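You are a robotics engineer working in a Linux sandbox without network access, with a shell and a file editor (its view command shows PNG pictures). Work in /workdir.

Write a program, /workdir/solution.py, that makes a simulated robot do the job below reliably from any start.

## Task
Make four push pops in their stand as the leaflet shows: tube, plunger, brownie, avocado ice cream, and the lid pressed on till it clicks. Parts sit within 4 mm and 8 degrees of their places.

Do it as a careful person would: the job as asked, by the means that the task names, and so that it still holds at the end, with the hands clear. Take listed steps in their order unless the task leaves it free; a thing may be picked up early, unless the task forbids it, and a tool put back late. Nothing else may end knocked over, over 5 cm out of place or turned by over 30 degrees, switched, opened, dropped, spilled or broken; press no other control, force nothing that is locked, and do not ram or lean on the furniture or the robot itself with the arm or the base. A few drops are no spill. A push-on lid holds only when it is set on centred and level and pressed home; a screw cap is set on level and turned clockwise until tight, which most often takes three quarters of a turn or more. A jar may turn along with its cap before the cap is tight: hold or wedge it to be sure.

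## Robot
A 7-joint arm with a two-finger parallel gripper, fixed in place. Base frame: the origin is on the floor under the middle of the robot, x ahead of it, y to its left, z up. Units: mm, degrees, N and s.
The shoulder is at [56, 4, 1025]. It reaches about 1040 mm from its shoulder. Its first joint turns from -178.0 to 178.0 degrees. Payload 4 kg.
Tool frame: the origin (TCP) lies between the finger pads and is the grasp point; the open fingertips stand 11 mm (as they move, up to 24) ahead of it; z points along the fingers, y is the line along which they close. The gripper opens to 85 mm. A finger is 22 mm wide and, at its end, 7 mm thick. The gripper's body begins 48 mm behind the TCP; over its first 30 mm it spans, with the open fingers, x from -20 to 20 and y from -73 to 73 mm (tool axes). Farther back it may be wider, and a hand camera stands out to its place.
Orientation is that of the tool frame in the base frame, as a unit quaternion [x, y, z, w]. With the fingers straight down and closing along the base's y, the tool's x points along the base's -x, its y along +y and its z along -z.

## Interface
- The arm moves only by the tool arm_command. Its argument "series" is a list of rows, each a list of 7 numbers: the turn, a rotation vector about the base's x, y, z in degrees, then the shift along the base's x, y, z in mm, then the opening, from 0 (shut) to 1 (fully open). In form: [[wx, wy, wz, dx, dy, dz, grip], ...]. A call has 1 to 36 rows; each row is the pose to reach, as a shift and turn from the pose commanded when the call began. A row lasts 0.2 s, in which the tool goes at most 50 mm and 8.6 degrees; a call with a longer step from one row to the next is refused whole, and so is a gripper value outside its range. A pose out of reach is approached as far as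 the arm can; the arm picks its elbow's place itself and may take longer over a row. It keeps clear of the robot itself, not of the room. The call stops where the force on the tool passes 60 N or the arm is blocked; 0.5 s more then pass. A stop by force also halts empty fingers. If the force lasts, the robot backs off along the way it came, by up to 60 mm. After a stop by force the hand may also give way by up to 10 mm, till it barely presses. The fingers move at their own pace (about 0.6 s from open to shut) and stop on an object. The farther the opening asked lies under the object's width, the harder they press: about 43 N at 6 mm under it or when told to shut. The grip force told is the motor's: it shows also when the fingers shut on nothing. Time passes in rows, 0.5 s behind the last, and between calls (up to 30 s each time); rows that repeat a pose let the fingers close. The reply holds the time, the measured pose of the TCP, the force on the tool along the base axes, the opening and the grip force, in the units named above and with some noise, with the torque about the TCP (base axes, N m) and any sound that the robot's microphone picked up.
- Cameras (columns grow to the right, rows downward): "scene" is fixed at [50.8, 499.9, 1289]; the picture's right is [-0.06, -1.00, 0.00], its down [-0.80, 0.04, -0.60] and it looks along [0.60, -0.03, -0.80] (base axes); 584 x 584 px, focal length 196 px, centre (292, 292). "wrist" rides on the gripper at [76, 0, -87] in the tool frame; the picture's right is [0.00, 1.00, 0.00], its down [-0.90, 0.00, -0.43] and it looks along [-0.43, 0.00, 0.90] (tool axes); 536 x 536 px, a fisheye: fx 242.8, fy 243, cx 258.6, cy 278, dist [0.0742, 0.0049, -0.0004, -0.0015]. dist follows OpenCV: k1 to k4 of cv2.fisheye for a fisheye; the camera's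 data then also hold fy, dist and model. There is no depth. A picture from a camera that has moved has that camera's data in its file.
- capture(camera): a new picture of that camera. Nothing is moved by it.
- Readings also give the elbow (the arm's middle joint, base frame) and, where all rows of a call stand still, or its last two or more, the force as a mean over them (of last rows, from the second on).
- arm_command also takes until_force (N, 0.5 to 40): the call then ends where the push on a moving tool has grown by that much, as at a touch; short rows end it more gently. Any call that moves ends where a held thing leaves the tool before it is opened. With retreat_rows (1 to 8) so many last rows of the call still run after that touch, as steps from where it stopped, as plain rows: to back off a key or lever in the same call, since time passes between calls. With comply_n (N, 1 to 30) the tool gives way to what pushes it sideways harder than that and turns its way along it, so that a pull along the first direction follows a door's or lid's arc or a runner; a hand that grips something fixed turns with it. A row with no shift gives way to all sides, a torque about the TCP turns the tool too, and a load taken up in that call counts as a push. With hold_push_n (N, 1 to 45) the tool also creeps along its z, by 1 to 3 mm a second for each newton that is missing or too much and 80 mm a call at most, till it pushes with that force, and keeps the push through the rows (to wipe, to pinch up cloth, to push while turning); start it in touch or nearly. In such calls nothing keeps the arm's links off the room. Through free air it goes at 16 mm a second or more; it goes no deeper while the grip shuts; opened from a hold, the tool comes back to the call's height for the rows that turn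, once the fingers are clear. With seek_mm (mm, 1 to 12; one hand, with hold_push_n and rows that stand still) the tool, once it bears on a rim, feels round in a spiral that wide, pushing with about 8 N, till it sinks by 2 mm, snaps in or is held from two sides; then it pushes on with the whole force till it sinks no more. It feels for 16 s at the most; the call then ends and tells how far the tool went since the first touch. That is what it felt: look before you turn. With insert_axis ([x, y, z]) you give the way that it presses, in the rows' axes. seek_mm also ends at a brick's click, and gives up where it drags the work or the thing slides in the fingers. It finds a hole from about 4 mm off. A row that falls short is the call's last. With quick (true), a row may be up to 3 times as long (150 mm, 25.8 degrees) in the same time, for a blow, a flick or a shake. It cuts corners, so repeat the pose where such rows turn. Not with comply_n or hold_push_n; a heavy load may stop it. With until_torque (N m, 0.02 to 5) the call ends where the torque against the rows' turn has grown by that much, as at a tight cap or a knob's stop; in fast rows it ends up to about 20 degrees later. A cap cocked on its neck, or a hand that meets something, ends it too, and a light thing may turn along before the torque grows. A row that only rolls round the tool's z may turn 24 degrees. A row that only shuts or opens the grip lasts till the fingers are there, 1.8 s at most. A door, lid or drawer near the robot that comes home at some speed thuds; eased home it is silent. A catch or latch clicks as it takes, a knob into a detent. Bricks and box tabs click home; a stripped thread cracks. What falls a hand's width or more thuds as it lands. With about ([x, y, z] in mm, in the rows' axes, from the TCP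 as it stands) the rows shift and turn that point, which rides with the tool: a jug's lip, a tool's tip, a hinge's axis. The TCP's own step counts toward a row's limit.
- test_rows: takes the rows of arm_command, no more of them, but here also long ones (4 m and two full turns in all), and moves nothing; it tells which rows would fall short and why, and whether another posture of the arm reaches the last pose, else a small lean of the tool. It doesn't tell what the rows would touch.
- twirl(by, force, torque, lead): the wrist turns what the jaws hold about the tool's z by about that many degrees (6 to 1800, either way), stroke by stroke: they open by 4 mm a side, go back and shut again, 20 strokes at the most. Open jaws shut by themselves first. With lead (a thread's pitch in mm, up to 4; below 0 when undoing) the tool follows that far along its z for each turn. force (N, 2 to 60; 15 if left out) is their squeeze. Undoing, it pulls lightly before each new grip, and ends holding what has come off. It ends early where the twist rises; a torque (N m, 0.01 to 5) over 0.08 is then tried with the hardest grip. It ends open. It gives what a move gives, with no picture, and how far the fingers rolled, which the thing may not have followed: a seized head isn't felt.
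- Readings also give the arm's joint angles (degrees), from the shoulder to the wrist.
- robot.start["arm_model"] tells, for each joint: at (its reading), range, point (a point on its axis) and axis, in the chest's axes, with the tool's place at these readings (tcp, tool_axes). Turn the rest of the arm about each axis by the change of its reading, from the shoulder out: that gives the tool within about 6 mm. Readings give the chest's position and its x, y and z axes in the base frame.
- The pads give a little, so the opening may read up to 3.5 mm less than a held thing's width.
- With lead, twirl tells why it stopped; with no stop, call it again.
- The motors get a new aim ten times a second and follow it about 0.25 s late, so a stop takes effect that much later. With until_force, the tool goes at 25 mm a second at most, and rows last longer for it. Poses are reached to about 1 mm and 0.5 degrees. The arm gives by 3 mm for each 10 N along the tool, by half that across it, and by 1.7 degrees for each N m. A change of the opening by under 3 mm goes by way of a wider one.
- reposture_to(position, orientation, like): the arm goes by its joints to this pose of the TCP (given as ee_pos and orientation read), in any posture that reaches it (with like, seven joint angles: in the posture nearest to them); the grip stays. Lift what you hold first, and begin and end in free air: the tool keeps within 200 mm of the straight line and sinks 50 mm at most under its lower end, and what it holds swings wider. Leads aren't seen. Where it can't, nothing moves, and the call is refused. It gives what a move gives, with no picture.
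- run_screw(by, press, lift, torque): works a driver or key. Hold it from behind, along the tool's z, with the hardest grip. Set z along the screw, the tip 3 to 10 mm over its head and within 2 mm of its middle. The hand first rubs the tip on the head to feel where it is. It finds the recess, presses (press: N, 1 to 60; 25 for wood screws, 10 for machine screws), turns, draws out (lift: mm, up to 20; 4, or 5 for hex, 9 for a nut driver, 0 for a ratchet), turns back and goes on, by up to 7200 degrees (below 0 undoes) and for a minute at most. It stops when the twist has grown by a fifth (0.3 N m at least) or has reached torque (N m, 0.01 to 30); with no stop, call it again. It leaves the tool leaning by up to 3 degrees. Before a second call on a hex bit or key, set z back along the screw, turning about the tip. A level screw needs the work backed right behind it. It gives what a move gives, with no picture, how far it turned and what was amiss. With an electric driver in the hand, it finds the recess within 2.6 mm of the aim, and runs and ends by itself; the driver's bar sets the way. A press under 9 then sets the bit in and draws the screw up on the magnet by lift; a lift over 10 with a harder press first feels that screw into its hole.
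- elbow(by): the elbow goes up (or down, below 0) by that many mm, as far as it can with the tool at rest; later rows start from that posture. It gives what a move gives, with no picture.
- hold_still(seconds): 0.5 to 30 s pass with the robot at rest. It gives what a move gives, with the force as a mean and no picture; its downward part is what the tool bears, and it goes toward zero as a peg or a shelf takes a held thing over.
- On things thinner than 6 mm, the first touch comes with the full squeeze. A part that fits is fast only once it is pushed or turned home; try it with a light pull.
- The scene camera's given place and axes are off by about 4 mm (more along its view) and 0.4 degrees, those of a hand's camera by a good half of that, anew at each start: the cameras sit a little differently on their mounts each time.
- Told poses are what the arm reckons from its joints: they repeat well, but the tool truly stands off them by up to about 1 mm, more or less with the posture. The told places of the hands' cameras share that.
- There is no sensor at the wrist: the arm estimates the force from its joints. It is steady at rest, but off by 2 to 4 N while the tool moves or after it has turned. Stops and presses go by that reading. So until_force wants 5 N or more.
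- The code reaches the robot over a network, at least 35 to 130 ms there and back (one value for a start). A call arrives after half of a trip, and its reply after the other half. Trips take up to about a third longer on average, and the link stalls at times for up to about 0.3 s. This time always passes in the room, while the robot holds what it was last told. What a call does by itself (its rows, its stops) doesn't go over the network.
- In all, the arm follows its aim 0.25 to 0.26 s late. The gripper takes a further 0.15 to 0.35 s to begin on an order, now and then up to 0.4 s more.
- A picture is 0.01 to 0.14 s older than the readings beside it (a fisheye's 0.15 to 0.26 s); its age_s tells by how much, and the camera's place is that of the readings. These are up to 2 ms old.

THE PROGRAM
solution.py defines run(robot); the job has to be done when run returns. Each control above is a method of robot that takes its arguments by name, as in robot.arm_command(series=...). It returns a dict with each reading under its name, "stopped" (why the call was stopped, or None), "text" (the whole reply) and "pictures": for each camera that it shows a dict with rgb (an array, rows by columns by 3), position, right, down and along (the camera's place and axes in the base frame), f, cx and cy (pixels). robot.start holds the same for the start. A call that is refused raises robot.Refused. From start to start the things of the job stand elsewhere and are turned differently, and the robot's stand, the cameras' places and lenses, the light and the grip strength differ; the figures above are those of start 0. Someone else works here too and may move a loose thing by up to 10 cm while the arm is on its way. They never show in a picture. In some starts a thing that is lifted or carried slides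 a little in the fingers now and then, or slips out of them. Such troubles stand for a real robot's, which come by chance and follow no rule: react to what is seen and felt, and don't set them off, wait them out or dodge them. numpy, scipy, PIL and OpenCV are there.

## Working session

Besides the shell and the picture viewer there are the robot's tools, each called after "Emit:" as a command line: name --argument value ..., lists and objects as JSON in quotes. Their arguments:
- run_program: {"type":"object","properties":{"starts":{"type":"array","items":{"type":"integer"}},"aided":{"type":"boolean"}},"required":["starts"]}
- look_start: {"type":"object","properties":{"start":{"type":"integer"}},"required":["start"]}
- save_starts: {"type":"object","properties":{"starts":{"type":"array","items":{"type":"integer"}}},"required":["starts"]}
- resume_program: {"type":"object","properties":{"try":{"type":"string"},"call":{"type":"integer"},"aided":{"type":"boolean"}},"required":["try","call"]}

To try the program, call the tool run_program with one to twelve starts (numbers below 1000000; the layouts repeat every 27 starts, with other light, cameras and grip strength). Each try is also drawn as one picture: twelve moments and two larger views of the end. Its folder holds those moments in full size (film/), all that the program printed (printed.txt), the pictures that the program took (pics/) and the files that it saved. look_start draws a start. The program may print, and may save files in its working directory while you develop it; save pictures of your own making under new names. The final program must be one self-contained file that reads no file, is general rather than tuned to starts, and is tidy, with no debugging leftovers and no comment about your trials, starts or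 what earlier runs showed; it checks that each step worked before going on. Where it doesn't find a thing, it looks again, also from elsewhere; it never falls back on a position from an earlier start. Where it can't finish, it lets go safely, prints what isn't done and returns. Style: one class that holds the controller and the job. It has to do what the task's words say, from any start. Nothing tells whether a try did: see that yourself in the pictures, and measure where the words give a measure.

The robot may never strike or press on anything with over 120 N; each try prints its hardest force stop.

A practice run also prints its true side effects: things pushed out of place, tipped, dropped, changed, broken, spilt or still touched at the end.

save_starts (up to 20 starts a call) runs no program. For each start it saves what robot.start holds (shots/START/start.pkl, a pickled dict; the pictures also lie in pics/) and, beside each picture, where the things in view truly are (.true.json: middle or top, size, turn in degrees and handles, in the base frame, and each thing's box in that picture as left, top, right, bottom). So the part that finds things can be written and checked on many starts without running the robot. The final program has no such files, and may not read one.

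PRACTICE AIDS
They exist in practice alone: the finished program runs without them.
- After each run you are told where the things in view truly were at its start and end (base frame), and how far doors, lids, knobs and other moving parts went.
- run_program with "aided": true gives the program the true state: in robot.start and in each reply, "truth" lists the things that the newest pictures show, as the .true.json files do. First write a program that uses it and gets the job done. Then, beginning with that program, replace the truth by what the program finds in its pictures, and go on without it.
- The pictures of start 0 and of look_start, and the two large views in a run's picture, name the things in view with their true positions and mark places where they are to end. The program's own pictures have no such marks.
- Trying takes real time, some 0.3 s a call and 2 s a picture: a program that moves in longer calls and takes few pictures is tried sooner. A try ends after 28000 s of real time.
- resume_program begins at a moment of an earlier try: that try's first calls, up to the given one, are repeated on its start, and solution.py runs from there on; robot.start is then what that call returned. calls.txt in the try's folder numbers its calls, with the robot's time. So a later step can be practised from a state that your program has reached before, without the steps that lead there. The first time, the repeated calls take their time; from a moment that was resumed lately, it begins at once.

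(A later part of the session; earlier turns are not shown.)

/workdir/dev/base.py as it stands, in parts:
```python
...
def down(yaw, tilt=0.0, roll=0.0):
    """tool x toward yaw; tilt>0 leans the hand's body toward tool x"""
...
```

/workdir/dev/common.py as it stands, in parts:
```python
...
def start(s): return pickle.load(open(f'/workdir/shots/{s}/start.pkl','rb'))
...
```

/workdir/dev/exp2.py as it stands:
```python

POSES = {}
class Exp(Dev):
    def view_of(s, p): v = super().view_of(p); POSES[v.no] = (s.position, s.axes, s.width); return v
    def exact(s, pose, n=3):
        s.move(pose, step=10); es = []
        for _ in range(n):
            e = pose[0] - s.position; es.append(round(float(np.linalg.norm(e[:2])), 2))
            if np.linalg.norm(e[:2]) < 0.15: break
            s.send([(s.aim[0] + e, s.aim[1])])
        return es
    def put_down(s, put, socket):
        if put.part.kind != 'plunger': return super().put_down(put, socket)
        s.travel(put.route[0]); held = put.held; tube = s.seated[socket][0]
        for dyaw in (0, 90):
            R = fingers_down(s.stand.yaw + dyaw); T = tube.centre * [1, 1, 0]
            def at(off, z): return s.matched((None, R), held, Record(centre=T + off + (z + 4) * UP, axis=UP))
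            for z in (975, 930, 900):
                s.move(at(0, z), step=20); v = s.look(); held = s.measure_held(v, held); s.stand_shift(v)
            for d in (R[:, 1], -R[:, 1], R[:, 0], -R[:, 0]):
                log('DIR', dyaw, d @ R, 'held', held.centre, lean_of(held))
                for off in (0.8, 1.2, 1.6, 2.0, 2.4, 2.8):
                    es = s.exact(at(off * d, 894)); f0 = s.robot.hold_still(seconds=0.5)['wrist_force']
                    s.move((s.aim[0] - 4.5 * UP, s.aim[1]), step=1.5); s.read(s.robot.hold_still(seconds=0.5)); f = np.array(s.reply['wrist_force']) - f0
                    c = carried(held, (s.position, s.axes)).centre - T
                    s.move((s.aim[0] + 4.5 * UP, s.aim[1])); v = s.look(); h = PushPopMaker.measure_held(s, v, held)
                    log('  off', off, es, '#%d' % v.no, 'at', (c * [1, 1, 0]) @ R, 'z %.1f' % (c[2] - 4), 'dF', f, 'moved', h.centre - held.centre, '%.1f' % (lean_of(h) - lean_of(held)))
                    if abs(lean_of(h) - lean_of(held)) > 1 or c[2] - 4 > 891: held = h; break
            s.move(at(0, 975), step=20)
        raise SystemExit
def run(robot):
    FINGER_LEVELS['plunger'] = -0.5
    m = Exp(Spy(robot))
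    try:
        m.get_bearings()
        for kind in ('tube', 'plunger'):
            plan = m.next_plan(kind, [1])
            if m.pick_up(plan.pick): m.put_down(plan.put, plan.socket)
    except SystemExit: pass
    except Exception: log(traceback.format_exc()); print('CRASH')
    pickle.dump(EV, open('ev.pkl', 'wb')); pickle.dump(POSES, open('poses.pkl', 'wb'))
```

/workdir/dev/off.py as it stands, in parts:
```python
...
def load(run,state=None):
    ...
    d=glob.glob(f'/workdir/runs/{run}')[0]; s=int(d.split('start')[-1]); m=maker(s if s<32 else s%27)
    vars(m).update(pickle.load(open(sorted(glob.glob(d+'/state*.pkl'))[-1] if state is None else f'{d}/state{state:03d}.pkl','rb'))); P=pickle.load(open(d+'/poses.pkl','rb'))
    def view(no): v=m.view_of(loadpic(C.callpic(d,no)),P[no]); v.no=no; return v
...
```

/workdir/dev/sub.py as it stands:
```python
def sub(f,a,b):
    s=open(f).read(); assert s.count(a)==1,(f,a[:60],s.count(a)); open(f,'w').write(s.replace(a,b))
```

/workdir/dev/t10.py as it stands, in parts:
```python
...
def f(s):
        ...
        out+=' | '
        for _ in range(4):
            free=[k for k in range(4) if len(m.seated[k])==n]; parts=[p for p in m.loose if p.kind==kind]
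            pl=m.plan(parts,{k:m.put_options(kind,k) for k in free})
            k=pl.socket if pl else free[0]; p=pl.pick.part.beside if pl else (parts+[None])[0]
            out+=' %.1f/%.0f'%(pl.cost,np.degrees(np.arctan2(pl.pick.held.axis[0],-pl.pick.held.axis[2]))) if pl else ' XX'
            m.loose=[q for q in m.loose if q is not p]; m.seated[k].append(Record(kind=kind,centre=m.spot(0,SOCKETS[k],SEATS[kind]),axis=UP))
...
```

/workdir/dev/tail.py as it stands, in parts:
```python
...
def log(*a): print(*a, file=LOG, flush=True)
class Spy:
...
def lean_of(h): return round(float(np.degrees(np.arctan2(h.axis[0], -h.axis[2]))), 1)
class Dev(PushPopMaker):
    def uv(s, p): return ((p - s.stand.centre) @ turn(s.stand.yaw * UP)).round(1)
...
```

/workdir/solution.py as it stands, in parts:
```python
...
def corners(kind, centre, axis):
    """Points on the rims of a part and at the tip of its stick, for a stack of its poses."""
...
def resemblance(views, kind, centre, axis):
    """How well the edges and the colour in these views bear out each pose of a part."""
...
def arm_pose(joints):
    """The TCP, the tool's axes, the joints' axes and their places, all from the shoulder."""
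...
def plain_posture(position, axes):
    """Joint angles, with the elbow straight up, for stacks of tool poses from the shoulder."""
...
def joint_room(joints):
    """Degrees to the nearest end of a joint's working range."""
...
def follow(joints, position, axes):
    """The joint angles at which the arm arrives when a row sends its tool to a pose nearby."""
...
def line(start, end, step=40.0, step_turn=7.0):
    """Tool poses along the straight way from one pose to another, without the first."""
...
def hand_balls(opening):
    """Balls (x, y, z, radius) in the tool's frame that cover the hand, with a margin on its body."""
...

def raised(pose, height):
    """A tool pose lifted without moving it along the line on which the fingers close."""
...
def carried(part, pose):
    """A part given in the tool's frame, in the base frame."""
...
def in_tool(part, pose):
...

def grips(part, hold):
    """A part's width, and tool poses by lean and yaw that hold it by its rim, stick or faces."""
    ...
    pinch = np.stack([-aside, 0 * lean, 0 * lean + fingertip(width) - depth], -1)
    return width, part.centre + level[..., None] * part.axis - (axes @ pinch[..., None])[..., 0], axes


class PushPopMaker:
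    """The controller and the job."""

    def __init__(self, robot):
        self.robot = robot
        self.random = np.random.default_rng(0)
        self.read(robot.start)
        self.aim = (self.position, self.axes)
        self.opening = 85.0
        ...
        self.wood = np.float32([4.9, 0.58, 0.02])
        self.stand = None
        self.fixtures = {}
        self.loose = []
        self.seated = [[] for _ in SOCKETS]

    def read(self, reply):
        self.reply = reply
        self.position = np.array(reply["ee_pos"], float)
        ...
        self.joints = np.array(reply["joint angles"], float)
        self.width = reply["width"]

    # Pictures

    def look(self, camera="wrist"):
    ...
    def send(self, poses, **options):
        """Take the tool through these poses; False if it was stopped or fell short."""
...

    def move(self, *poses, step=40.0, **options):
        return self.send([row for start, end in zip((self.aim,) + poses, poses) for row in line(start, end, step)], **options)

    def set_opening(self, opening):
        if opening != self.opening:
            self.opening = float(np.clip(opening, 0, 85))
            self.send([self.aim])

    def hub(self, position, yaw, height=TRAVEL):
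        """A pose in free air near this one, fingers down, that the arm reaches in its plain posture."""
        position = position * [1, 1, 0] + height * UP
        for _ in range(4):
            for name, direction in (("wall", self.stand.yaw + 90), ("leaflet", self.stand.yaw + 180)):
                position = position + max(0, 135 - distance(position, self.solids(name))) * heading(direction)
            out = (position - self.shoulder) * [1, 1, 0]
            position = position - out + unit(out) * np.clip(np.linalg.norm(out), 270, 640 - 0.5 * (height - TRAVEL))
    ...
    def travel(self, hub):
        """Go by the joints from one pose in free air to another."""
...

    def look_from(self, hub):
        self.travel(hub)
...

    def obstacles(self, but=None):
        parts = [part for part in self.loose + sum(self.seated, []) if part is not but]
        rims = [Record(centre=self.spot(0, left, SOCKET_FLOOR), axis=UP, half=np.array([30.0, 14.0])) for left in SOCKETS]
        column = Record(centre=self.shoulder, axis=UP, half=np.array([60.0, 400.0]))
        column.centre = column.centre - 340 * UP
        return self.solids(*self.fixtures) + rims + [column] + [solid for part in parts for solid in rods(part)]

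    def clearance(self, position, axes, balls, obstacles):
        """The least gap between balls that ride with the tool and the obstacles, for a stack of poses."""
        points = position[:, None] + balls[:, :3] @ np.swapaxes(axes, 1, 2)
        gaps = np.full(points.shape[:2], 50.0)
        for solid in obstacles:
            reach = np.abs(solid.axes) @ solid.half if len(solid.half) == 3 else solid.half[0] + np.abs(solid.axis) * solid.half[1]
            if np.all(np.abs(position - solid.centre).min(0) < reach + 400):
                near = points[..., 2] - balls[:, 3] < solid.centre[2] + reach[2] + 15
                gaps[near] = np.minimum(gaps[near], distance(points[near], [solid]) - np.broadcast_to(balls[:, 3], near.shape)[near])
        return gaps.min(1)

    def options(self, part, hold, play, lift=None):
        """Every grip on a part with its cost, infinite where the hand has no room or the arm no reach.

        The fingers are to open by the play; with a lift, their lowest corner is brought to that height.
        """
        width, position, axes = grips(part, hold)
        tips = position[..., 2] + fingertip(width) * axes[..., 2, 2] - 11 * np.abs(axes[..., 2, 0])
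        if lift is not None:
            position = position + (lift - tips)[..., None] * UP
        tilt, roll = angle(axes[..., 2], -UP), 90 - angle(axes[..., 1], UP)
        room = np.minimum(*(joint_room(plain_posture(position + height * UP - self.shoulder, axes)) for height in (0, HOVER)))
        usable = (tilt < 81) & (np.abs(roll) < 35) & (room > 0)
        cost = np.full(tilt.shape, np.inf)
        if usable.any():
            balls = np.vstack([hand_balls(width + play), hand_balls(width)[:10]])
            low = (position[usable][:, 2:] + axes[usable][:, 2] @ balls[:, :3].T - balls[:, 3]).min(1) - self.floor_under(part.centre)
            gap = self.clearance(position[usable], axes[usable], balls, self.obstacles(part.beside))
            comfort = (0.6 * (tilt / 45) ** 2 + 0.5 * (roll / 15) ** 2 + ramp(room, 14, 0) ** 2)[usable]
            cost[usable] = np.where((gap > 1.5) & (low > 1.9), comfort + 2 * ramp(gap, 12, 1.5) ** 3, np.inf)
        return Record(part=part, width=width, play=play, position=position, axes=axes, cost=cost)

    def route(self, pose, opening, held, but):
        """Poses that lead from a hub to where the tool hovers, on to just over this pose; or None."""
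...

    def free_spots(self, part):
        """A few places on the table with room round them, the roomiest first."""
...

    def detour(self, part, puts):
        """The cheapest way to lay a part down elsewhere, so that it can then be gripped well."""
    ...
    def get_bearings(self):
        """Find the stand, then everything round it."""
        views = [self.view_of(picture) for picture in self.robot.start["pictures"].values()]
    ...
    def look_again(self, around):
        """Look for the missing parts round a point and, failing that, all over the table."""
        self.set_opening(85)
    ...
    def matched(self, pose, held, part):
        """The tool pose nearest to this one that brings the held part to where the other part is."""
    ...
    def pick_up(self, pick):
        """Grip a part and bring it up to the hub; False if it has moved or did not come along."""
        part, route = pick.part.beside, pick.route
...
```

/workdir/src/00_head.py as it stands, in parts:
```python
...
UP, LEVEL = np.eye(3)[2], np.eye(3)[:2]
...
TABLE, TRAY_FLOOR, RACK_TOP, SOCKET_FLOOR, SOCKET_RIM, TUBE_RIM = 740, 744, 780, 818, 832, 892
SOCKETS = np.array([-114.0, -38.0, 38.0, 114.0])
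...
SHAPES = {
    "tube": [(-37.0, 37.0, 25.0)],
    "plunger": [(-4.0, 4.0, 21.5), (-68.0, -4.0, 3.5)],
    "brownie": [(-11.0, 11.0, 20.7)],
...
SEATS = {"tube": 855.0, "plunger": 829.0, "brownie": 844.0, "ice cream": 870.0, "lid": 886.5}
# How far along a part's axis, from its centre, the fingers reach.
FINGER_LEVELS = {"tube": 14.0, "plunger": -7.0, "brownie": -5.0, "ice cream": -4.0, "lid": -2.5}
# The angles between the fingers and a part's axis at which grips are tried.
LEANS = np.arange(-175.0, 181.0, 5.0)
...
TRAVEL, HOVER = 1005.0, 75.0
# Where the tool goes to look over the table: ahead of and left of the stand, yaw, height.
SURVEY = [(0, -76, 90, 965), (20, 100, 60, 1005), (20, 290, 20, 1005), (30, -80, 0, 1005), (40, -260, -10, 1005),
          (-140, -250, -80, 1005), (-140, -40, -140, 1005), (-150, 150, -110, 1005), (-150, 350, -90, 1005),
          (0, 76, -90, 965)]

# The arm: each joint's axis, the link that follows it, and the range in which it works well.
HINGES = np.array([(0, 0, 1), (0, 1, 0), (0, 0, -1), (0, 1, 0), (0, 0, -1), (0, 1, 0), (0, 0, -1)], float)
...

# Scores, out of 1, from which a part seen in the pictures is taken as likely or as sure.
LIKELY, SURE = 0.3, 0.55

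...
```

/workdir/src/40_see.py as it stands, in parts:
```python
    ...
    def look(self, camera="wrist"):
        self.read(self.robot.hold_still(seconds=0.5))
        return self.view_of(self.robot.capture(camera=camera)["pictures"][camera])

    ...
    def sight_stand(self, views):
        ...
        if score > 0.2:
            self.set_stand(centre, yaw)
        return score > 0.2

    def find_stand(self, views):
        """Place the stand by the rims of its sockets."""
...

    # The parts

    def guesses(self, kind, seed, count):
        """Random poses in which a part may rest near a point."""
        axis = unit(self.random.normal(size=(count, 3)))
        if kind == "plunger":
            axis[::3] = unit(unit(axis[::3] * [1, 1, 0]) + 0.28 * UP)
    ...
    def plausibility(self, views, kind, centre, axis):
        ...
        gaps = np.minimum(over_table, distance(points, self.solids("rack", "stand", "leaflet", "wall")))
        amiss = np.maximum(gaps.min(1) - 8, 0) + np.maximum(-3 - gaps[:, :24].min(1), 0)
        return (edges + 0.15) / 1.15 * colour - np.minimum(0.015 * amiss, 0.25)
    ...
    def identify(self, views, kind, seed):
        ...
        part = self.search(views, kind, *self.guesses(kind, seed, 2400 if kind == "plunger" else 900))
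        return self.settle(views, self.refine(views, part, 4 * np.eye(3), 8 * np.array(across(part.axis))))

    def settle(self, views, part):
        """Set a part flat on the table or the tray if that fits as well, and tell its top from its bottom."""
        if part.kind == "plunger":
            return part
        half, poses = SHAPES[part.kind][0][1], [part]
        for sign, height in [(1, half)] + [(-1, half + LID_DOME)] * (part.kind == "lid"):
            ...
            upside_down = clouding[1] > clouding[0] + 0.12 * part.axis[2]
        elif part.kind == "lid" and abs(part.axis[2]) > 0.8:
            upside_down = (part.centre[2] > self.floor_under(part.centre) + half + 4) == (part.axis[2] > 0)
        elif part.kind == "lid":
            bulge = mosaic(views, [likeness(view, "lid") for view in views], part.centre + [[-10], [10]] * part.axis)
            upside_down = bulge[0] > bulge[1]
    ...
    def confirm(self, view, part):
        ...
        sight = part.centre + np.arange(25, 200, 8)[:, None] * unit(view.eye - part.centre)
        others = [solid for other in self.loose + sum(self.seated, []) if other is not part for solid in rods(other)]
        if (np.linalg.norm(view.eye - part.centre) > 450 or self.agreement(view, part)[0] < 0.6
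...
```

View /workdir/v/a.png

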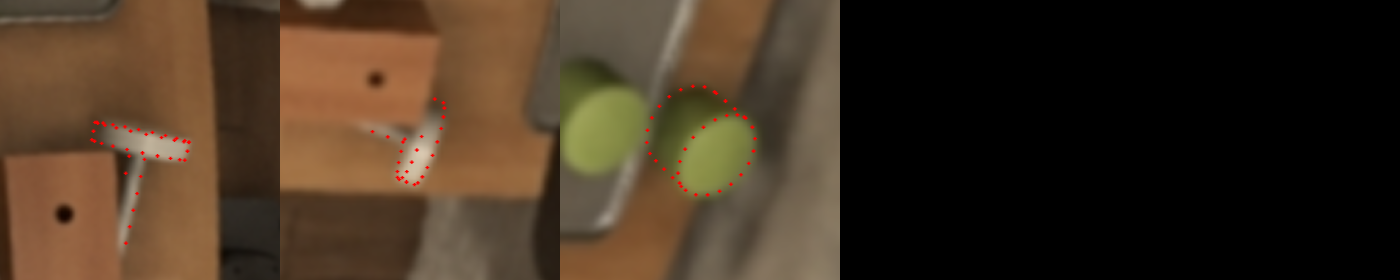

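```bash
cd /workdir && cp -r src dev/src_v1 && python - <<'EOF'
import sys,re; sys.path.insert(0,'dev')
from sub import sub
open('dev/sub.py','a').write('''def rep(f,start,end,new):
    s=open(f).read(); a=s.index(start); b=s.index(end,a+1) if end else len(s); open(f,'w').write(s[:a]+new+s[b:])
''')
def rep(f,start,end,new):
    s=open(f).read(); a=s.index(start); b=s.index(end,a+1) if end else len(s); open(f,'w').write(s[:a]+new+s[b:])
H,O,A,K,S,M,J=['src/'+n+'.py' for n in('00_head','10_optics','20_arm','30_class','40_see','50_move','60_job')]
rep(H,'# How far along a part','# The angles between','''FILLINGS = ("plunger", "brownie", "ice cream")
# How far along a part's axis, from its centre, the fingers reach.
FINGER_LEVELS = {"tube": 14.0, "plunger": -4.5, "brownie": -3.0, "ice cream": -2.0, "lid": -2.5}
''')
rep(H,'SURVEY = ','# The arm: each','''SURVEY = [(0, -76, 90, 965), (20, 100, 60, 1005), (20, 290, 20, 1005), (30, -80, 0, 1005), (40, -260, -10, 1005),
          (-140, -250, -80, 1005), (-210, -280, -150, 1005), (-140, -40, -140, 1005), (-240, 30, -100, 1005),
          (-150, 170, -110, 1005), (-150, 350, -90, 1005), (0, 76, -90, 965)]

''')
sub(A,'def raised(pose','''def lowest_tip(position, axes, width):
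    """The height of the lowest corner of the fingertips."""
    return (position[..., 2] + fingertip(width) * axes[..., 2, 2]
            - 11 * np.abs(axes[..., 2, 0]) - width / 2 * np.abs(axes[..., 2, 1]))


def lifted(pose, height):
    return pose[0] + height * UP, pose[1]


def raised(pose''')
sub(A,'def grips(part, hold):','''def matched(pose, held, part):
    """The tool pose nearest to this one that brings the held part to where the other part is."""
    axes = turn(swing(pose[1] @ held.axis, part.axis)) @ pose[1]
    return part.centre - axes @ held.centre, axes


def grips(part, hold):''')
sub(A,'''[..., 0], axes


''','''[..., 0], axes


def present_grip(part, held, width):
    """Like grips(), but for the one lean at which a part is already held."""
    axes = turn(np.arange(0, 360, 7.5)[None, :, None] * part.axis) @ turn(swing(held.axis + 1e-6, part.axis))
    return width, part.centre - axes @ held.centre, axes


''')
sub(K,'''        self.read(robot.start)
''','''        self.clicked = False
        self.read(robot.start)
''')
sub(K,'''        self.stand = None
''','''        self.stand = self.table = self.tray = None
''')
sub(K,'''for _ in SOCKETS]
''','''for _ in SOCKETS]
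        self.held = None
        self.mishaps = []
''')
sub(K,'''reply["width"]
''','''reply["width"]
        sounds = "".join(line for line in reply["text"].splitlines() if line.startswith("heard"))
        self.clicked = self.clicked or "snap" in sounds or "click" in sounds
''')
# seeing
sub(S,'''        amiss = np.maximum(gaps.min(1) - 8, 0) + np.maximum''','''        borne = np.minimum(gaps, distance(points, [rods(parts[0])[0] for parts in self.seated if parts]))
        amiss = np.maximum(borne.min(1) - 8, 0) + np.maximum''')
sub(S,'''        return self.settle(views, self.refine(views, part, 4 * np.eye(3), 8 * np.array(across(part.axis))))
''','''        part = self.refine(views, part, 4 * np.eye(3), 8 * np.array(across(part.axis)))
        gap = corners(kind, part.centre[None], part.axis[None])[0, :24, 2].min() - self.floor_under(part.centre)
        if abs(gap) < 5:
            lowered = self.refine(views, Record(kind=kind, centre=part.centre - gap * UP, axis=part.axis),
                                  3 * LEVEL, 2 * np.array(across(part.axis)))
            part = lowered if lowered.score > part.score - 0.04 else part
        return part if kind == "plunger" else self.settle(views, part)
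''')
sub(S,'''        if part.kind == "plunger":
            return part
        half, poses''','''        half, poses''')
sub(S,'''        elif part.kind == "lid" and abs(part.axis[2]) > 0.8:
            upside_down = (part.centre[2] > self.floor_under(part.centre) + half + 4) == (part.axis[2] > 0)
''','''        elif part.kind == "lid" and abs(part.axis[2]) > 0.8:
            gap = corners("lid", part.centre[None], part.axis[None])[0, :, 2].min() - self.floor_under(part.centre)
            upside_down = (3 < gap < 12) == (part.axis[2] > 0)
''')
sub(S,'''others = [solid for other in self.loose + sum(self.seated, []) if other is not part for solid in rods(other)]''',
 '''others = [solid for other in self.parts() if other is not part for solid in rods(other)]''')
sub(S,'''    # The parts

''','''    # The parts

    def parts(self):
        return self.loose + sum(self.seated, [])

''')
# moving and planning
rep(M,'    def move(self','    def set_opening','''    def move(self, *poses, step=40.0, **options):
        legs = zip((self.aim,) + poses, poses)
        return self.send([row for start, end in legs for row in line(start, end, step)], **options)

    def centre_on(self, pose):
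        """Bob the tool until the joints' friction no longer keeps it beside this pose."""
        for attempt in range(7):
            miss = (pose[0] - self.position) * [1, 1, 0]
            if np.linalg.norm(miss) < 0.3:
                break
            aim = self.aim[0] + 0.4 * miss * (attempt > 0)
            self.send([(aim + 1.5 * UP + 0.5 * unit(miss), pose[1]), (aim, pose[1])])

''')
rep(M,'        for _ in range(4):\n            for name, direction','            out = (position','''        for _ in range(4):
            for name, away in (("wall", 90), ("leaflet", 180)):
                if name in self.fixtures:
                    position += max(0, 135 - distance(position, self.fixtures[name])) * heading(self.stand.yaw + away)
''')
sub(M,'''    def look_from(self, hub):''','''    def withdraw(self):
        """Rise from wherever the tool is into free air."""
        self.move(lifted(self.aim, np.clip(TRAVEL - self.position[2], 0, HOVER)), step=20)
        self.move(self.hub(self.position - 100 * self.axes[:, 2], tool_yaw(self.axes)))

    def look_from(self, hub):''')
rep(M,'    def obstacles','    def free_spots','''    def obstacles(self, but=None):
        rims = [Record(centre=self.spot(0, left, SOCKET_FLOOR), axis=UP, half=np.array([30, 14])) for left in SOCKETS]
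        column = Record(centre=self.shoulder - 340 * UP, axis=UP, half=np.array([60, 400]))
        parts = [solid for part in self.parts() if part is not but for solid in rods(part)]
        return self.solids(*self.fixtures) + rims + [column] + parts

    def options(self, part, grip, play, lift=None):
        """The poses of a grip on a part with their costs, infinite where the hand has no room or the arm no reach.

        The fingers are to open by the play; with a lift, their lowest corner is brought to that height.
        """
        width, position, axes = grip
        if lift is not None:
            position = position + (lift - lowest_tip(position, axes, width))[..., None] * UP
        tilt, roll = angle(axes[..., 2], -UP), 90 - angle(axes[..., 1], UP)
        room = np.min([joint_room(plain_posture(position + up * UP - self.shoulder, axes)) for up in (0, HOVER)], 0)
        cost = 0.6 * (tilt / 45) ** 2 + 0.5 * (roll / 15) ** 2 + ramp(room, 14, 0) ** 2
        for place, frame in self.mishaps:
            cost += 1.5 * (np.linalg.norm(position - place, axis=-1) < 25) * (np.sum(axes * frame, (-1, -2)) > 2.8)
        usable = (tilt < 81) & (np.abs(roll) < 35) & (room > 0)
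        cost[~usable] = np.inf
        if usable.any():
            balls = np.vstack([hand_balls(width + play), hand_balls(width)[:10]])
            lowest = (position[usable][:, 2:] + axes[usable][:, 2] @ balls[:, :3].T - balls[:, 3]).min(1)
            gap = clearance(position[usable], axes[usable], balls, self.obstacles(part.beside))
            fits = (gap > 1.5) & (lowest > self.floor_under(part.centre) + 1.9)
            cost[usable] += np.where(fits, 2 * ramp(gap, 12, 1.5) ** 3, np.inf)
        return Record(part=part, width=width, play=play, lift=lift, position=position, axes=axes, cost=cost)

    def route(self, pose, opening, held, but):
        """Poses that lead from a hub to where the tool hovers over this pose; None if there is no free way."""
        obstacles = self.obstacles(but)
        load = np.insert(corners(held.kind, held.centre[None], held.axis[None])[0], 3, 4, axis=1)
        hub, near = self.hub(pose[0] - 100 * pose[1][:, 2], tool_yaw(pose[1])), raised(pose, 25)
        for back, rise in ((0, 0), (0, 60), (25, 0), (25, 60), (0, 120), (50, 0), (50, 60)):
            hover = (raised(pose, HOVER)[0] - back * unit(pose[1][:, 2] * [1, 1, 0]), pose[1])
            ways = [hub, raised(hover, rise), hover] if rise else [hub, hover]
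            steps = [step for start, end in zip(ways, ways[1:]) for step in line(start, end, 15)]
            room = clearance(*map(np.array, zip(*steps, *line(hover, near, 15))), hand_balls(opening), obstacles)
            wanted = np.minimum(np.arange(len(room), 0, -1) * 0.8, 10)
            if np.any(room < wanted) or clearance(*map(np.array, zip(*steps)), load, obstacles).min() < 3:
                continue
            joints = plain_posture(hub[0] - self.shoulder, hub[1])
            for position, axes in steps[::2] + [hover, near, pose]:
                joints = follow(joints, position - self.shoulder, axes)
                elbow = arm_pose(joints)[3][3] + self.shoulder
                if joint_room(joints) < -2 or distance(elbow, self.solids("wall")) < 85:
                    break
            else:
                return ways
        return None

    def cheapest(self, options, lean, held=None):
        """The cheapest of the options at one lean, with its route; without a route it is struck out instead."""
        yaw = np.argmin(options.cost[lean])
        pose = options.position[lean, yaw], options.axes[lean, yaw]
        held = held or in_tool(options.part, pose)
        route = self.route(pose, options.width + options.play, held, options.part.beside)
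        if route is None:
            options.cost[lean, yaw] = np.inf
            return None
        return Record(**vars(options), pose=pose, route=route, held=held)

    def pair(self, picks, puts, limit=np.inf):
        """The cheapest grip that serves both to pick a part up and to put it down."""
        for _ in range(120):
            totals = picks.cost.min(1) + puts.cost.min(1)
            lean = np.argmin(totals)
            if totals[lean] >= limit:
                break
            pick = self.cheapest(picks, lean)
            put = pick and self.cheapest(puts, lean, pick.held)
            if put:
                return Record(cost=totals[lean], pick=pick, put=put)
        return None

    def pick_options(self, part, hold="rim"):
        """Grips on a loose part, with the fingers well open or, failing room for that, barely."""
        part = Record(kind=part.kind, centre=part.centre, axis=part.axis, beside=part)
        if part.kind in FILLINGS and self.socket_under(part) is not None and part.centre[2] > TUBE_RIM - 20:
            return [self.edge_options(part)]
        wide, narrow = (self.options(part, grips(part, hold), play) for play in (14, 7))
        narrow.cost += 0.7
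        return [wide, narrow]

    def edge_options(self, part):
        """Grips on what stands out of a tube's mouth of a part that is stuck there."""
        _, high, radius = SHAPES[part.kind][0]
        sunk = TUBE_RIM + 3.2 - (part.centre + high * part.axis)[2]
        aside = np.clip(sunk / (np.hypot(*part.axis[:2]) + 0.01), 0, 11)
        _, position, axes = grips(part, "rim")
        position = position - (aside + 11) * ramp(aside, 0, 2) * unit(part.axis * [1, 1, 0])
        picks = self.options(part, (2 * np.sqrt(radius ** 2 - aside ** 2), position, axes), 9, TUBE_RIM + 2)
        picks.position -= 1.5 * UP
        picks.cost += aside * angle(axes[..., 2], -UP) / 20 + 20 * np.abs(axes[..., 2, 1]) - 2
        return picks

    def put_options(self, kind, socket, held=None):
        """Grips with which a part can be put in its place; what goes in a tube is let go in its mouth."""
        tube = self.seated[socket][0] if self.seated[socket] else None
        centre = (tube.centre if tube else self.spot(0, SOCKETS[socket], 0)) * [1, 1, 0] + SEATS[kind] * UP
        part = Record(kind=kind, centre=centre, axis=UP, beside=tube, socket=socket)
        grip = present_grip(part, held, self.width + 1) if held else grips(part, "rim")
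        puts = self.options(part, grip, 9, TUBE_RIM + 1.5 if kind in FILLINGS else None)
        puts.cost += (angle(puts.axes[..., 2], -UP) / (25 if kind == "lid" else 45)) ** 2
        return puts

    def plan(self, parts, places):
        """The cheapest way to take one of these parts to one of these places."""
        best = None
        ways = [(picks, puts) for part in parts for picks in self.pick_options(part) for puts in places]
        for picks, puts in sorted(ways, key=lambda way: np.min(way[0].cost.min(1) + way[1].cost.min(1))):
            best = self.pair(picks, puts, best.cost if best else np.inf) or best
        return best

''')
rep(M,'    def detour',None,'''    def rests(self, part):
        """Poses in which a part could be let go on a free spot of the table."""
        slopes = [0.27] if part.kind == "plunger" else [] if part.axis[2] > 0.5 else [1.0 * (part.kind == "lid")]
        axes = [unit(heading(yaw) + slope * UP) for slope in slopes for yaw in np.arange(0.0, 360, 30)]
        for spot in self.free_spots(part):
            for axis in axes + [UP] * (part.kind != "plunger"):
                points = corners(part.kind, spot[None], axis[None])[0]
                lift = (TABLE + 1.5 - points[:24, 2].min()) * UP
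                if distance(points + lift, self.obstacles(part)).min() > 12:
                    yield Record(kind=part.kind, centre=spot + lift, axis=axis, beside=part, socket=None)

    def detour(self, part, places):
        """The cheapest way to lay a part down elsewhere, so that it can then be taken to one of these places."""
        onward = np.min([puts.cost.min(1) for puts in places], 0)
        regrips = [self.options(rest, grips(rest, "rim"), 20) for rest in self.rests(part)]
        costs = [np.min(regrip.cost.min(1) + onward) for regrip in regrips]
        holds = ("rim", "stick", "faces") if part.kind == "plunger" else ("rim",)
        firsts = {hold: self.pick_options(part, hold) for hold in holds}
        best = None
        for cost, regrip in sorted(zip(costs, regrips), key=lambda entry: entry[0])[:8]:
            if not any(self.pair(regrip, puts, cost + 1) for puts in places):
                continue
            for hold in holds:
                puts = self.options(regrip.part, grips(regrip.part, hold), 16)
                for picks in firsts[hold]:
                    plan = self.pair(picks, puts, 2 * (best.cost - cost) if best else np.inf)
                    if plan:
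                        best, plan.cost = plan, plan.cost / 2 + cost
        return best

''')
sub(A,'def lowest_tip(','''def clearance(position, axes, balls, obstacles):
    """The least gap between balls that ride with the tool and the obstacles, for a stack of tool poses."""
    points = position[:, None] + balls[:, :3] @ np.swapaxes(axes, 1, 2)
    radii = np.broadcast_to(balls[:, 3], points.shape[:2])
    gaps = np.full(radii.shape, 50.0)
    for solid in obstacles:
        half = solid.half
        reach = np.abs(solid.axes) @ half if len(half) == 3 else half[0] + np.abs(solid.axis) * half[1]
        if np.all(np.abs(position - solid.centre).min(0) < reach + 400):
            near = points[..., 2] - radii < solid.centre[2] + reach[2] + 15
            gaps[near] = np.minimum(gaps[near], distance(points[near], [solid]) - radii[near])
    return gaps.min(1)


def lowest_tip(''')
EOF
cat > src/60_job.py <<'EOF'
    # Keeping track of the table

    def survey_views(self, turned=0.0):
        return [self.look_from(self.hub(self.spot(ahead, left, 0), self.stand.yaw + yaw + turned, height))
                for ahead, left, yaw, height in SURVEY]

    def views_round(self, point, offsets, height=TRAVEL):
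        """Views from these places ahead of and left of a point, as the robot faces it."""
        self.set_opening(85)
        yaw = bearing(point - self.shoulder)
        return [self.look_from(self.hub(point + turn(yaw * UP) @ [*offset, 0], yaw, height)) for offset in offsets]

    def get_bearings(self):
        """Find the stand, then everything round it."""
        views = [self.view_of(picture) for picture in self.robot.start["pictures"].values()]
        for sweep in (0.0, 45.0, -45.0, 90.0, -90.0):
            if self.sight_stand(views):
                views = [self.look_from(self.hub(self.spot(-70, 0, 0), self.stand.yaw, 1080))]
                if self.find_stand(views):
                    break
            views.append(self.look_from(self.hub(self.shoulder + 400 * heading(sweep), sweep, 1120)))
        else:
            return False
        self.wood = views[0].wood
        views += self.survey_views()
        self.calibrate(views)
        self.find_fixtures(views)
        self.take_stock(views)
        self.find_clutter(views)
        return True

    def missing(self, kind):
        return len(SOCKETS) - sum(part.kind == kind for part in self.parts())

    def take_stock(self, views):
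        for kind in reversed(SEATS):
            self.loose += self.find_parts(views, kind, self.missing(kind), self.parts())

    def socket_under(self, part):
        """The socket that a loose part lies over, if any."""
        gaps = [np.linalg.norm((part.centre - self.spot(0, left, 0))[:2]) for left in SOCKETS]
        return int(np.argmin(gaps)) if min(gaps) < 45 and part.centre[2] > SOCKET_FLOOR else None

    def forget(self, part):
        self.loose = [other for other in self.loose if other is not part]

    def still_there(self, part):
        """Look at a part and its neighbours; note the part's pose, forget what is gone, and tell if all is as it was."""
        view, unchanged = self.look(), True
        for other in self.loose:
            seen = self.confirm(view, other) if np.linalg.norm(other.centre - part.centre) < 220 else other
            if seen is None:
                self.forget(other)
                unchanged = False
            elif other is part:
                unchanged &= np.linalg.norm(seen.centre - part.centre) < 4 and angle(seen.axis, part.axis) < 5
                part.centre, part.axis = seen.centre, seen.axis
        return unchanged

    def look_again(self, around=None):
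        """Look for the missing parts round a point and, failing that, all over the table."""
        if around is not None:
            self.take_stock(self.views_round(around, [(-150, 0), (-30, -110), (40, 0), (-30, 110)]))
        if around is None or any(map(self.missing, SEATS)) or any(part.score < DOUBTFUL for part in self.loose):
            self.set_opening(85)
            self.loose = []
            self.take_stock(self.survey_views(self.random.uniform(-25, 25)))

    # Handling the parts

    def holds(self, width):
        return abs(self.width - width + 1) < 4

    def pick_up(self, pick):
        """Grip a part and bring it up to the hub; False if it has moved or did not come along."""
        part, route, count = pick.part.beside, pick.route, len(self.loose)
        self.set_opening(85)
        if self.travel(route[0]) and self.still_there(part):
            self.opening = pick.width + pick.play
            if self.move(*route[1:]):
                if self.still_there(part):
                    self.grip(pick, part)
                self.move(*route[::-1])
            else:
                self.mishaps.append(pick.pose)
                self.withdraw()
        if not self.holds(pick.width):
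            self.held = None
        if not self.held and len(self.loose) < count:
            self.look_again(part.centre)
        return self.held is not None

    def grip(self, pick, part):
        """From over a part, go down, shut the fingers on it if it is still there, and rise a little."""
        pose = matched(pick.pose, pick.held, part)
        arrived = self.move(raised(pose, 30)) and self.move(pose, step=5, until_force=9)
        if not arrived and np.linalg.norm(self.position - pose[0]) > 2:
            self.mishaps.append(pose)
            self.forget(part)
        elif self.still_there(part):
            self.forget(part)
            self.set_opening(pick.width - 12)
            if self.holds(pick.width):
                self.held = in_tool(part, (self.position, self.axes))
                self.held.centre[1], self.held.axis = pick.held.centre[1], pick.held.axis
            else:
                self.mishaps.append(pose)
                self.set_opening(pick.width + pick.play)
        self.move(raised(self.aim, 30), step=12)

    def line_up(self, put):
        """Look at the held part and the stand; the tool pose at which the part is to be let go."""
        view = self.look()
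        self.held = self.measure_held(view, self.held)
        shift = np.zeros(3) if put.part.socket is None else self.stand_shift(view)[0]
        pose = matched(put.pose, self.held, Record(centre=put.part.centre + shift, axis=put.part.axis))
        if put.lift:
            return lifted(pose, put.lift + shift[2] - lowest_tip(*pose, put.width))
        return lifted(pose, -2.5 if put.part.kind == "lid" and put.part.socket is not None else -0.5)

    def bring_over(self, put):
        """Carry the held part to over its place, and plan anew if it has turned in the fingers; None if that fails."""
        for _ in range(3):
            if not (self.travel(put.route[0]) and self.move(*put.route[1:]) and self.holds(put.width)):
                break
            pose = self.line_up(put)
            if angle(self.held.axis, put.held.axis) < 3 and np.linalg.norm(pose[0] - put.pose[0]) < 6:
                put.pose = pose
                return put
            self.move(*put.route[-2::-1])
            puts = self.options(put.part, present_grip(put.part, self.held, put.width), put.play, put.lift)
            puts.cost += 0.2 * (3 - np.sum(puts.axes * pose[1], (-1, -2)))
            put = None
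            while put is None and puts.cost.min() < np.inf:
                put = self.cheapest(puts, 0, self.held)
            if put is None:
                break
        return None

    def lower(self, put):
        """Lower the held part into its place; False if it meets something on the way or is lost."""
        kind, pose = put.part.kind, put.pose
        self.move(lifted(pose, HOVER), lifted(pose, 40), step=20)
        for _ in range(3):
            if not (self.move(lifted(pose, 20), step=5, until_force=9) and self.holds(put.width)):
                break
            pose = self.line_up(put)
            if angle(pose[1][:, 2], put.pose[1][:, 2]) > 8:
                break
            self.move(lifted(pose, 20))
            self.clicked = False
            arrived = self.move(pose, step=3, until_force=14 if kind == "lid" else 7)
            if arrived and put.lift:
                self.centre_on(pose)
            if self.clicked or self.position[2] - pose[0][2] < (6 if kind == "lid" else 3):
                return True
        return False

    def put_down(self, planned):
        """Bring the held part to its place, on the table or in a socket, let it go and see where it is."""
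        put = self.bring_over(planned)
        placed = put is not None and self.lower(put)
        if placed:
            self.set_opening(put.width + put.play)
            self.move(raised(self.aim, 30), step=15)
            self.move(*put.route[::-1])
        else:
            self.mishaps.append(planned.pose)
            self.withdraw()
        if not placed and self.holds(planned.width):
            self.look_again(self.set_aside())
        else:
            self.held = None
            if planned.part.socket is None or not self.inspect(planned.part.kind, planned.part.socket):
                self.look_again(planned.part.centre)

    def set_aside(self):
        """Lay the held part on a free spot of the table, just as it is held; give that spot."""
        spot = self.free_spots(self.held)[0]
        hub = self.hub(spot, self.stand.yaw + 90)
        self.travel(hub)
        part = carried(self.held, hub)
        lowest = min(corners(part.kind, part.centre[None], part.axis[None])[..., 2].min(), hub[0][2] - 27)
        self.move(lifted(hub, TABLE + 30 - lowest), step=20)
        self.move(lifted(hub, TABLE - lowest), step=5, until_force=7)
        self.set_opening(self.width + 16)
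        self.held = None
        self.withdraw()
        return spot

    def sitting(self, views, kind, socket):
        """A part as it would sit in a socket, and how well edges and colour fit it in the worst of the views."""
        centres = self.spot(0, SOCKETS[socket], SEATS[kind]) + self.random.uniform(-3.5, 3.5, (300, 3)) * [1, 1, 0]
        best = np.argmax(resemblance(views, kind, centres, 0 * centres + UP)[0])
        part = self.refine(views, Record(kind=kind, centre=centres[best], axis=UP), 2 * LEVEL, [], (2, 1.5, 1.5))
        return part, *np.min([self.agreement(view, part)[1:] for view in views], 0)

    def inspect(self, kind, socket):
        """Look at a socket and note the part there, as seated or else as loose; False if there is none."""
        seat = self.spot(0, SOCKETS[socket], SEATS[kind])
        views = self.views_round(seat, [(-25, 0), (-110, 0)], 965)
        for view in views:
            view.eye = view.eye - self.stand_shift(view)[0]
        part, edges, colour = self.sitting(views, kind, socket)
        if edges > 0.5 and colour > 0.45:
            self.seated[socket].append(part)
            if kind in FILLINGS:
                self.seated[socket][0] = self.sitting(views, "tube", socket)[0]
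            return True
        views += self.views_round(seat, [(-60, -70), (-60, 70)], 975)
        part = self.identify(views, kind, np.r_[seat[:2], 865 if kind == "tube" else TUBE_RIM])
        if part.score > DOUBTFUL:
            self.loose.append(part)
        return part.score > DOUBTFUL

    # The job

    def next_plan(self, kind, sockets):
        """The best next move: a part that sits badly is reset, else one is fetched, by a detour if need be."""
        parts = [part for part in self.loose if part.kind == kind]
        for part in parts:
            if self.socket_under(part) in sockets:
                self.forget(part)
                plan = self.plan([part], [self.put_options(kind, self.socket_under(part))])
                self.loose.append(part)
                if plan:
                    return plan
        blocked = [self.socket_under(part) for part in self.loose]
        places = [self.put_options(kind, socket) for socket in sockets if socket not in blocked]
        plan = self.plan(parts, places)
        if not places or (plan and plan.cost < 3.5):
            return plan
        for part in parts:
            detour = self.detour(part, places)
            if detour and (plan is None or detour.cost + 0.5 < plan.cost):
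                return detour
        return plan

    def assemble(self):
        for layer, kind in enumerate(SEATS):
            surveys = 0
            for _ in range(20):
                sockets = [socket for socket, parts in enumerate(self.seated) if len(parts) == layer]
                if not sockets or surveys > 2:
                    break
                plan = self.next_plan(kind, sockets)
                if plan is None:
                    surveys += 1
                    self.look_again()
                elif self.pick_up(plan.pick):
                    self.put_down(plan.put)

    def work(self):
        try:
            if self.get_bearings():
                self.assemble()
        except self.robot.Refused as refusal:
            print("The robot refused a move:", refusal)
            if self.held:
                self.withdraw()
                self.set_aside()
        for number, parts in enumerate(self.seated, 1):
            if len(parts) < len(SEATS):
                print(f"Not done: push pop {number} lacks its {', '.join(list(SEATS)[len(parts):])}.")


def run(robot):
    PushPopMaker(robot).work()
EOF
python - <<'EOF'
import sys; sys.path.insert(0,'dev')
from sub import *
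sub('src/00_head.py','''from which a part seen in the pictures is taken as likely or as sure.
LIKELY, SURE = 0.3, 0.55''','''that mark how far a part seen in the pictures is believed.
LIKELY, DOUBTFUL, SURE = 0.3, 0.42, 0.55''')
sub('src/40_see.py','''            self.set_stand(centre, yaw)
        return score

''','''            self.set_stand(centre, yaw)
        return score > 1.2

''')
rep('dev/tail.py','class Dev(',None,'''POSES = {}
class Dev(PushPopMaker):
    def uv(s, p): return ((p - s.stand.centre) @ turn(s.stand.yaw * UP)).round(1)
    def ev(s, tag, view, *parts): EV.append((tag, view.no, view.eye.copy(), view.axes, [(p.kind, p.centre.copy(), p.axis.copy()) for p in parts]))
    def view_of(s, p): v = super().view_of(p); v.no = s.robot.pic; POSES[v.no] = (s.position, s.axes, s.width); TRUTH[v.no] = s.robot.truth; return v
    def near(s, c, r=30): return ' '.join('%s%s/%d' % (t['name'].replace('push pop ', '')[0], s.uv(t['centre'] - c * [1, 1, 0] + s.stand.centre), t['tilt']) for t in s.robot.truth or [] if np.linalg.norm((t['centre'] - c)[:2]) < r)
    def take_stock(s, views):
        old = list(s.loose); super().take_stock(views); new = [p for p in s.loose if not any(p is q for q in old)]
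        log('STOCK #%d' % s.robot.n, len(views), 'missing', [s.missing(k) for k in SEATS], 'min score', min([round(p.score, 2) for p in new] + [1]))
        for p in new:
            if len(new) < 4 or p.score < .45 or (p.kind != 'plunger' and p.axis[2] < 1 - 1e-4): log('    found', p.kind, s.uv(p.centre), 'tilt %.0f sc %.2f' % (angle(p.axis, UP), p.score), s.near(p.centre, 40))
        for v in views: s.ev('stock', v, *s.loose)
    def next_plan(s, kind, sockets):
        t = time.time(); pickle.dump({k: v for k, v in vars(s).items() if k != 'robot'}, open('state%04d.pkl' % s.robot.n, 'wb'))
        p = super().next_plan(kind, sockets)
        log('PLAN #%d' % s.robot.n, 'NONE' if p is None else '%s %s -> %s cost %.1f lean %s w %d+%d tilt %.0f' % (p.pick.part.kind, s.uv(p.pick.part.centre), p.put.part.socket if p.put.part.socket is not None else s.uv(p.put.part.centre), p.cost, lean_of(p.pick.held), p.pick.width, p.pick.play, angle(p.pick.pose[1][:, 2], -UP)), '%.0fs' % (time.time() - t))
        return p
    def confirm(s, view, part):
        o = super().confirm(view, part)
        if o is None: log('  GONE #%d' % view.no, part.kind, s.uv(part.centre), np.round(s.agreement(view, part), 2).tolist(), 'z %.0f' % s.position[2], s.near(part.centre, 40)); s.ev('gone', view, part)
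        return o
    def grip(s, pick, part):
        super().grip(pick, part); log('  grip #%d' % s.robot.n, 'w', s.width, s.held and s.held.centre - pick.held.centre)
    def pick_up(s, pick):
        c = pick.part.beside.centre.copy(); o = super().pick_up(pick)
        log('  pick #%d' % s.robot.n, o or 'FAILED', 'corr', pick.part.beside.centre - c, 'w', s.width); return o
    def measure_held(s, view, held):
        d = view.depth.copy(); o = super().measure_held(view, held); v = Record(**{**vars(view), 'depth': d}); P = [carried(h, (s.position, s.axes)) for h in (o, held)]
        big = np.linalg.norm(o.centre - held.centre) > 2.2 or angle(o.axis, held.axis) > 2
        log('  held #%d' % view.no, 'SLID' * int(big), o.centre - held.centre, 'lean %.1f' % (lean_of(o) - lean_of(held)), np.round(s.agreement(v, P[0]), 2).tolist(), 'z %.1f' % P[0].centre[2], s.near(P[0].centre - 32 * P[0].axis * (o.kind == 'plunger'))); s.ev('held', view, *P); return o
    def stand_shift(s, view):
        o = super().stand_shift(view); log('    shift #%d' % view.no, o[0], '%.2f' % o[1]); return o
    def centre_on(s, pose):
        n = s.robot.n; e = s.position - pose[0]; super().centre_on(pose); log('  centre', e, s.robot.n - n, s.position - pose[0])
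    def lower(s, put):
        o = super().lower(put); log('  lower #%d' % s.robot.n, o or 'FAILED'); return o
    def bring_over(s, put):
        o = super().bring_over(put)
        if o is not put: log('  bring #%d' % s.robot.n, 'REPLANNED' if o else 'FAILED', 'w', s.width)
        return o
    def sitting(s, views, kind, socket):
        o = super().sitting(views, kind, socket); log('  sit #%d' % s.robot.n, kind, s.uv(o[0].centre)[:2] - [0, SOCKETS[socket]], 'e %.2f c %.2f' % o[1:])
        for v in views: s.ev('seat', v, o[0])
        return o
    def inspect(s, kind, socket):
        n = len(s.seated[socket]); o = super().inspect(kind, socket); c = s.spot(0, SOCKETS[socket], 0)
        log('  seat #%d' % s.robot.n, kind, socket, 'ok' if len(s.seated[socket]) > n else 'STUCK %s tilt %.0f sc %.2f' % (s.uv(s.loose[-1].centre - c + s.stand.centre), angle(s.loose[-1].axis, UP), s.loose[-1].score) if o else 'ABSENT', s.near(c))
        return o
TRUTH = {}
def finish(m, t):
    log('END', [len(p) for p in m.seated], 'calls', m.robot.n, 't', m.reply['t'], 'real %.0f' % (time.time() - t))
    for n, o in (('ev', EV), ('poses', POSES), ('truth', TRUTH)): pickle.dump(o, open(n + '.pkl', 'wb'))
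def run(robot):
    m = Dev(Spy(robot)); t = time.time()
    try: m.work()
    except Exception: log(traceback.format_exc()); print('CRASH')
    finish(m, t)
''')
sub('dev/off.py',"state{state:03d}","state{state:04d}")
EOF
./build.sh dev/tail.py; python -m pyflakes solution.py 2>&1 | head; python -c "
import pickle; d=pickle.load(open('shots/0/start.pkl','rb')); print(d.keys())"; cat dev/t10.py
```

```text
python3.13: No module named pyflakes
dict_keys(['stopped', 'text', 't', 'ee_pos', 'orientation', 'wrist_force', 'torque', 'width', 'gripper_force', 'joint angles', 'elbow', 'chest position', 'chest axes', 'pictures', 'arm_model'])
from off import *
from multiprocessing import Pool
def f(s):
    cv2.setNumThreads(1)
    m,V=pickle.load(open(f'/tmp/prep{s}.pkl','rb')); m.loose=pickle.load(open(f'/tmp/loose{s}.pkl','rb')); m.set_stand(m.stand.centre,m.stand.yaw)
    m.fixtures['tray']=m.fixtures['tray'][1:]
    for p in m.loose:
        if p.kind!='plunger': p.axis=UP; h=SHAPES[p.kind][0][1]; p.centre[2]=max(p.centre[2],h+(744 if distance(p.centre*[1,1,0]+740*UP,[m.tray])<0 else 740))
    m.find_clutter(V); im=topview(m,V); out=f'{s:2} {len(m.fixtures["clutter"])}'; t=time.time()
    for n,kind in enumerate(SEATS):
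        out+=' | '
        for _ in range(4):
            free=[k for k in range(4) if len(m.seated[k])==n]; parts=[p for p in m.loose if p.kind==kind]
            pl=m.plan(parts,{k:m.put_options(kind,k) for k in free})
            k=pl.socket if pl else free[0]; p=pl.pick.part.beside if pl else (parts+[None])[0]
            out+=' %.1f/%.0f'%(pl.cost,np.degrees(np.arctan2(pl.pick.held.axis[0],-pl.pick.held.axis[2]))) if pl else ' XX'
            m.loose=[q for q in m.loose if q is not p]; m.seated[k].append(Record(kind=kind,centre=m.spot(0,SOCKETS[k],SEATS[kind]),axis=UP))
    print(out,round(time.time()-t),flush=True); return im
save('a',grid(Pool(2).map(f,SURV),3))
```

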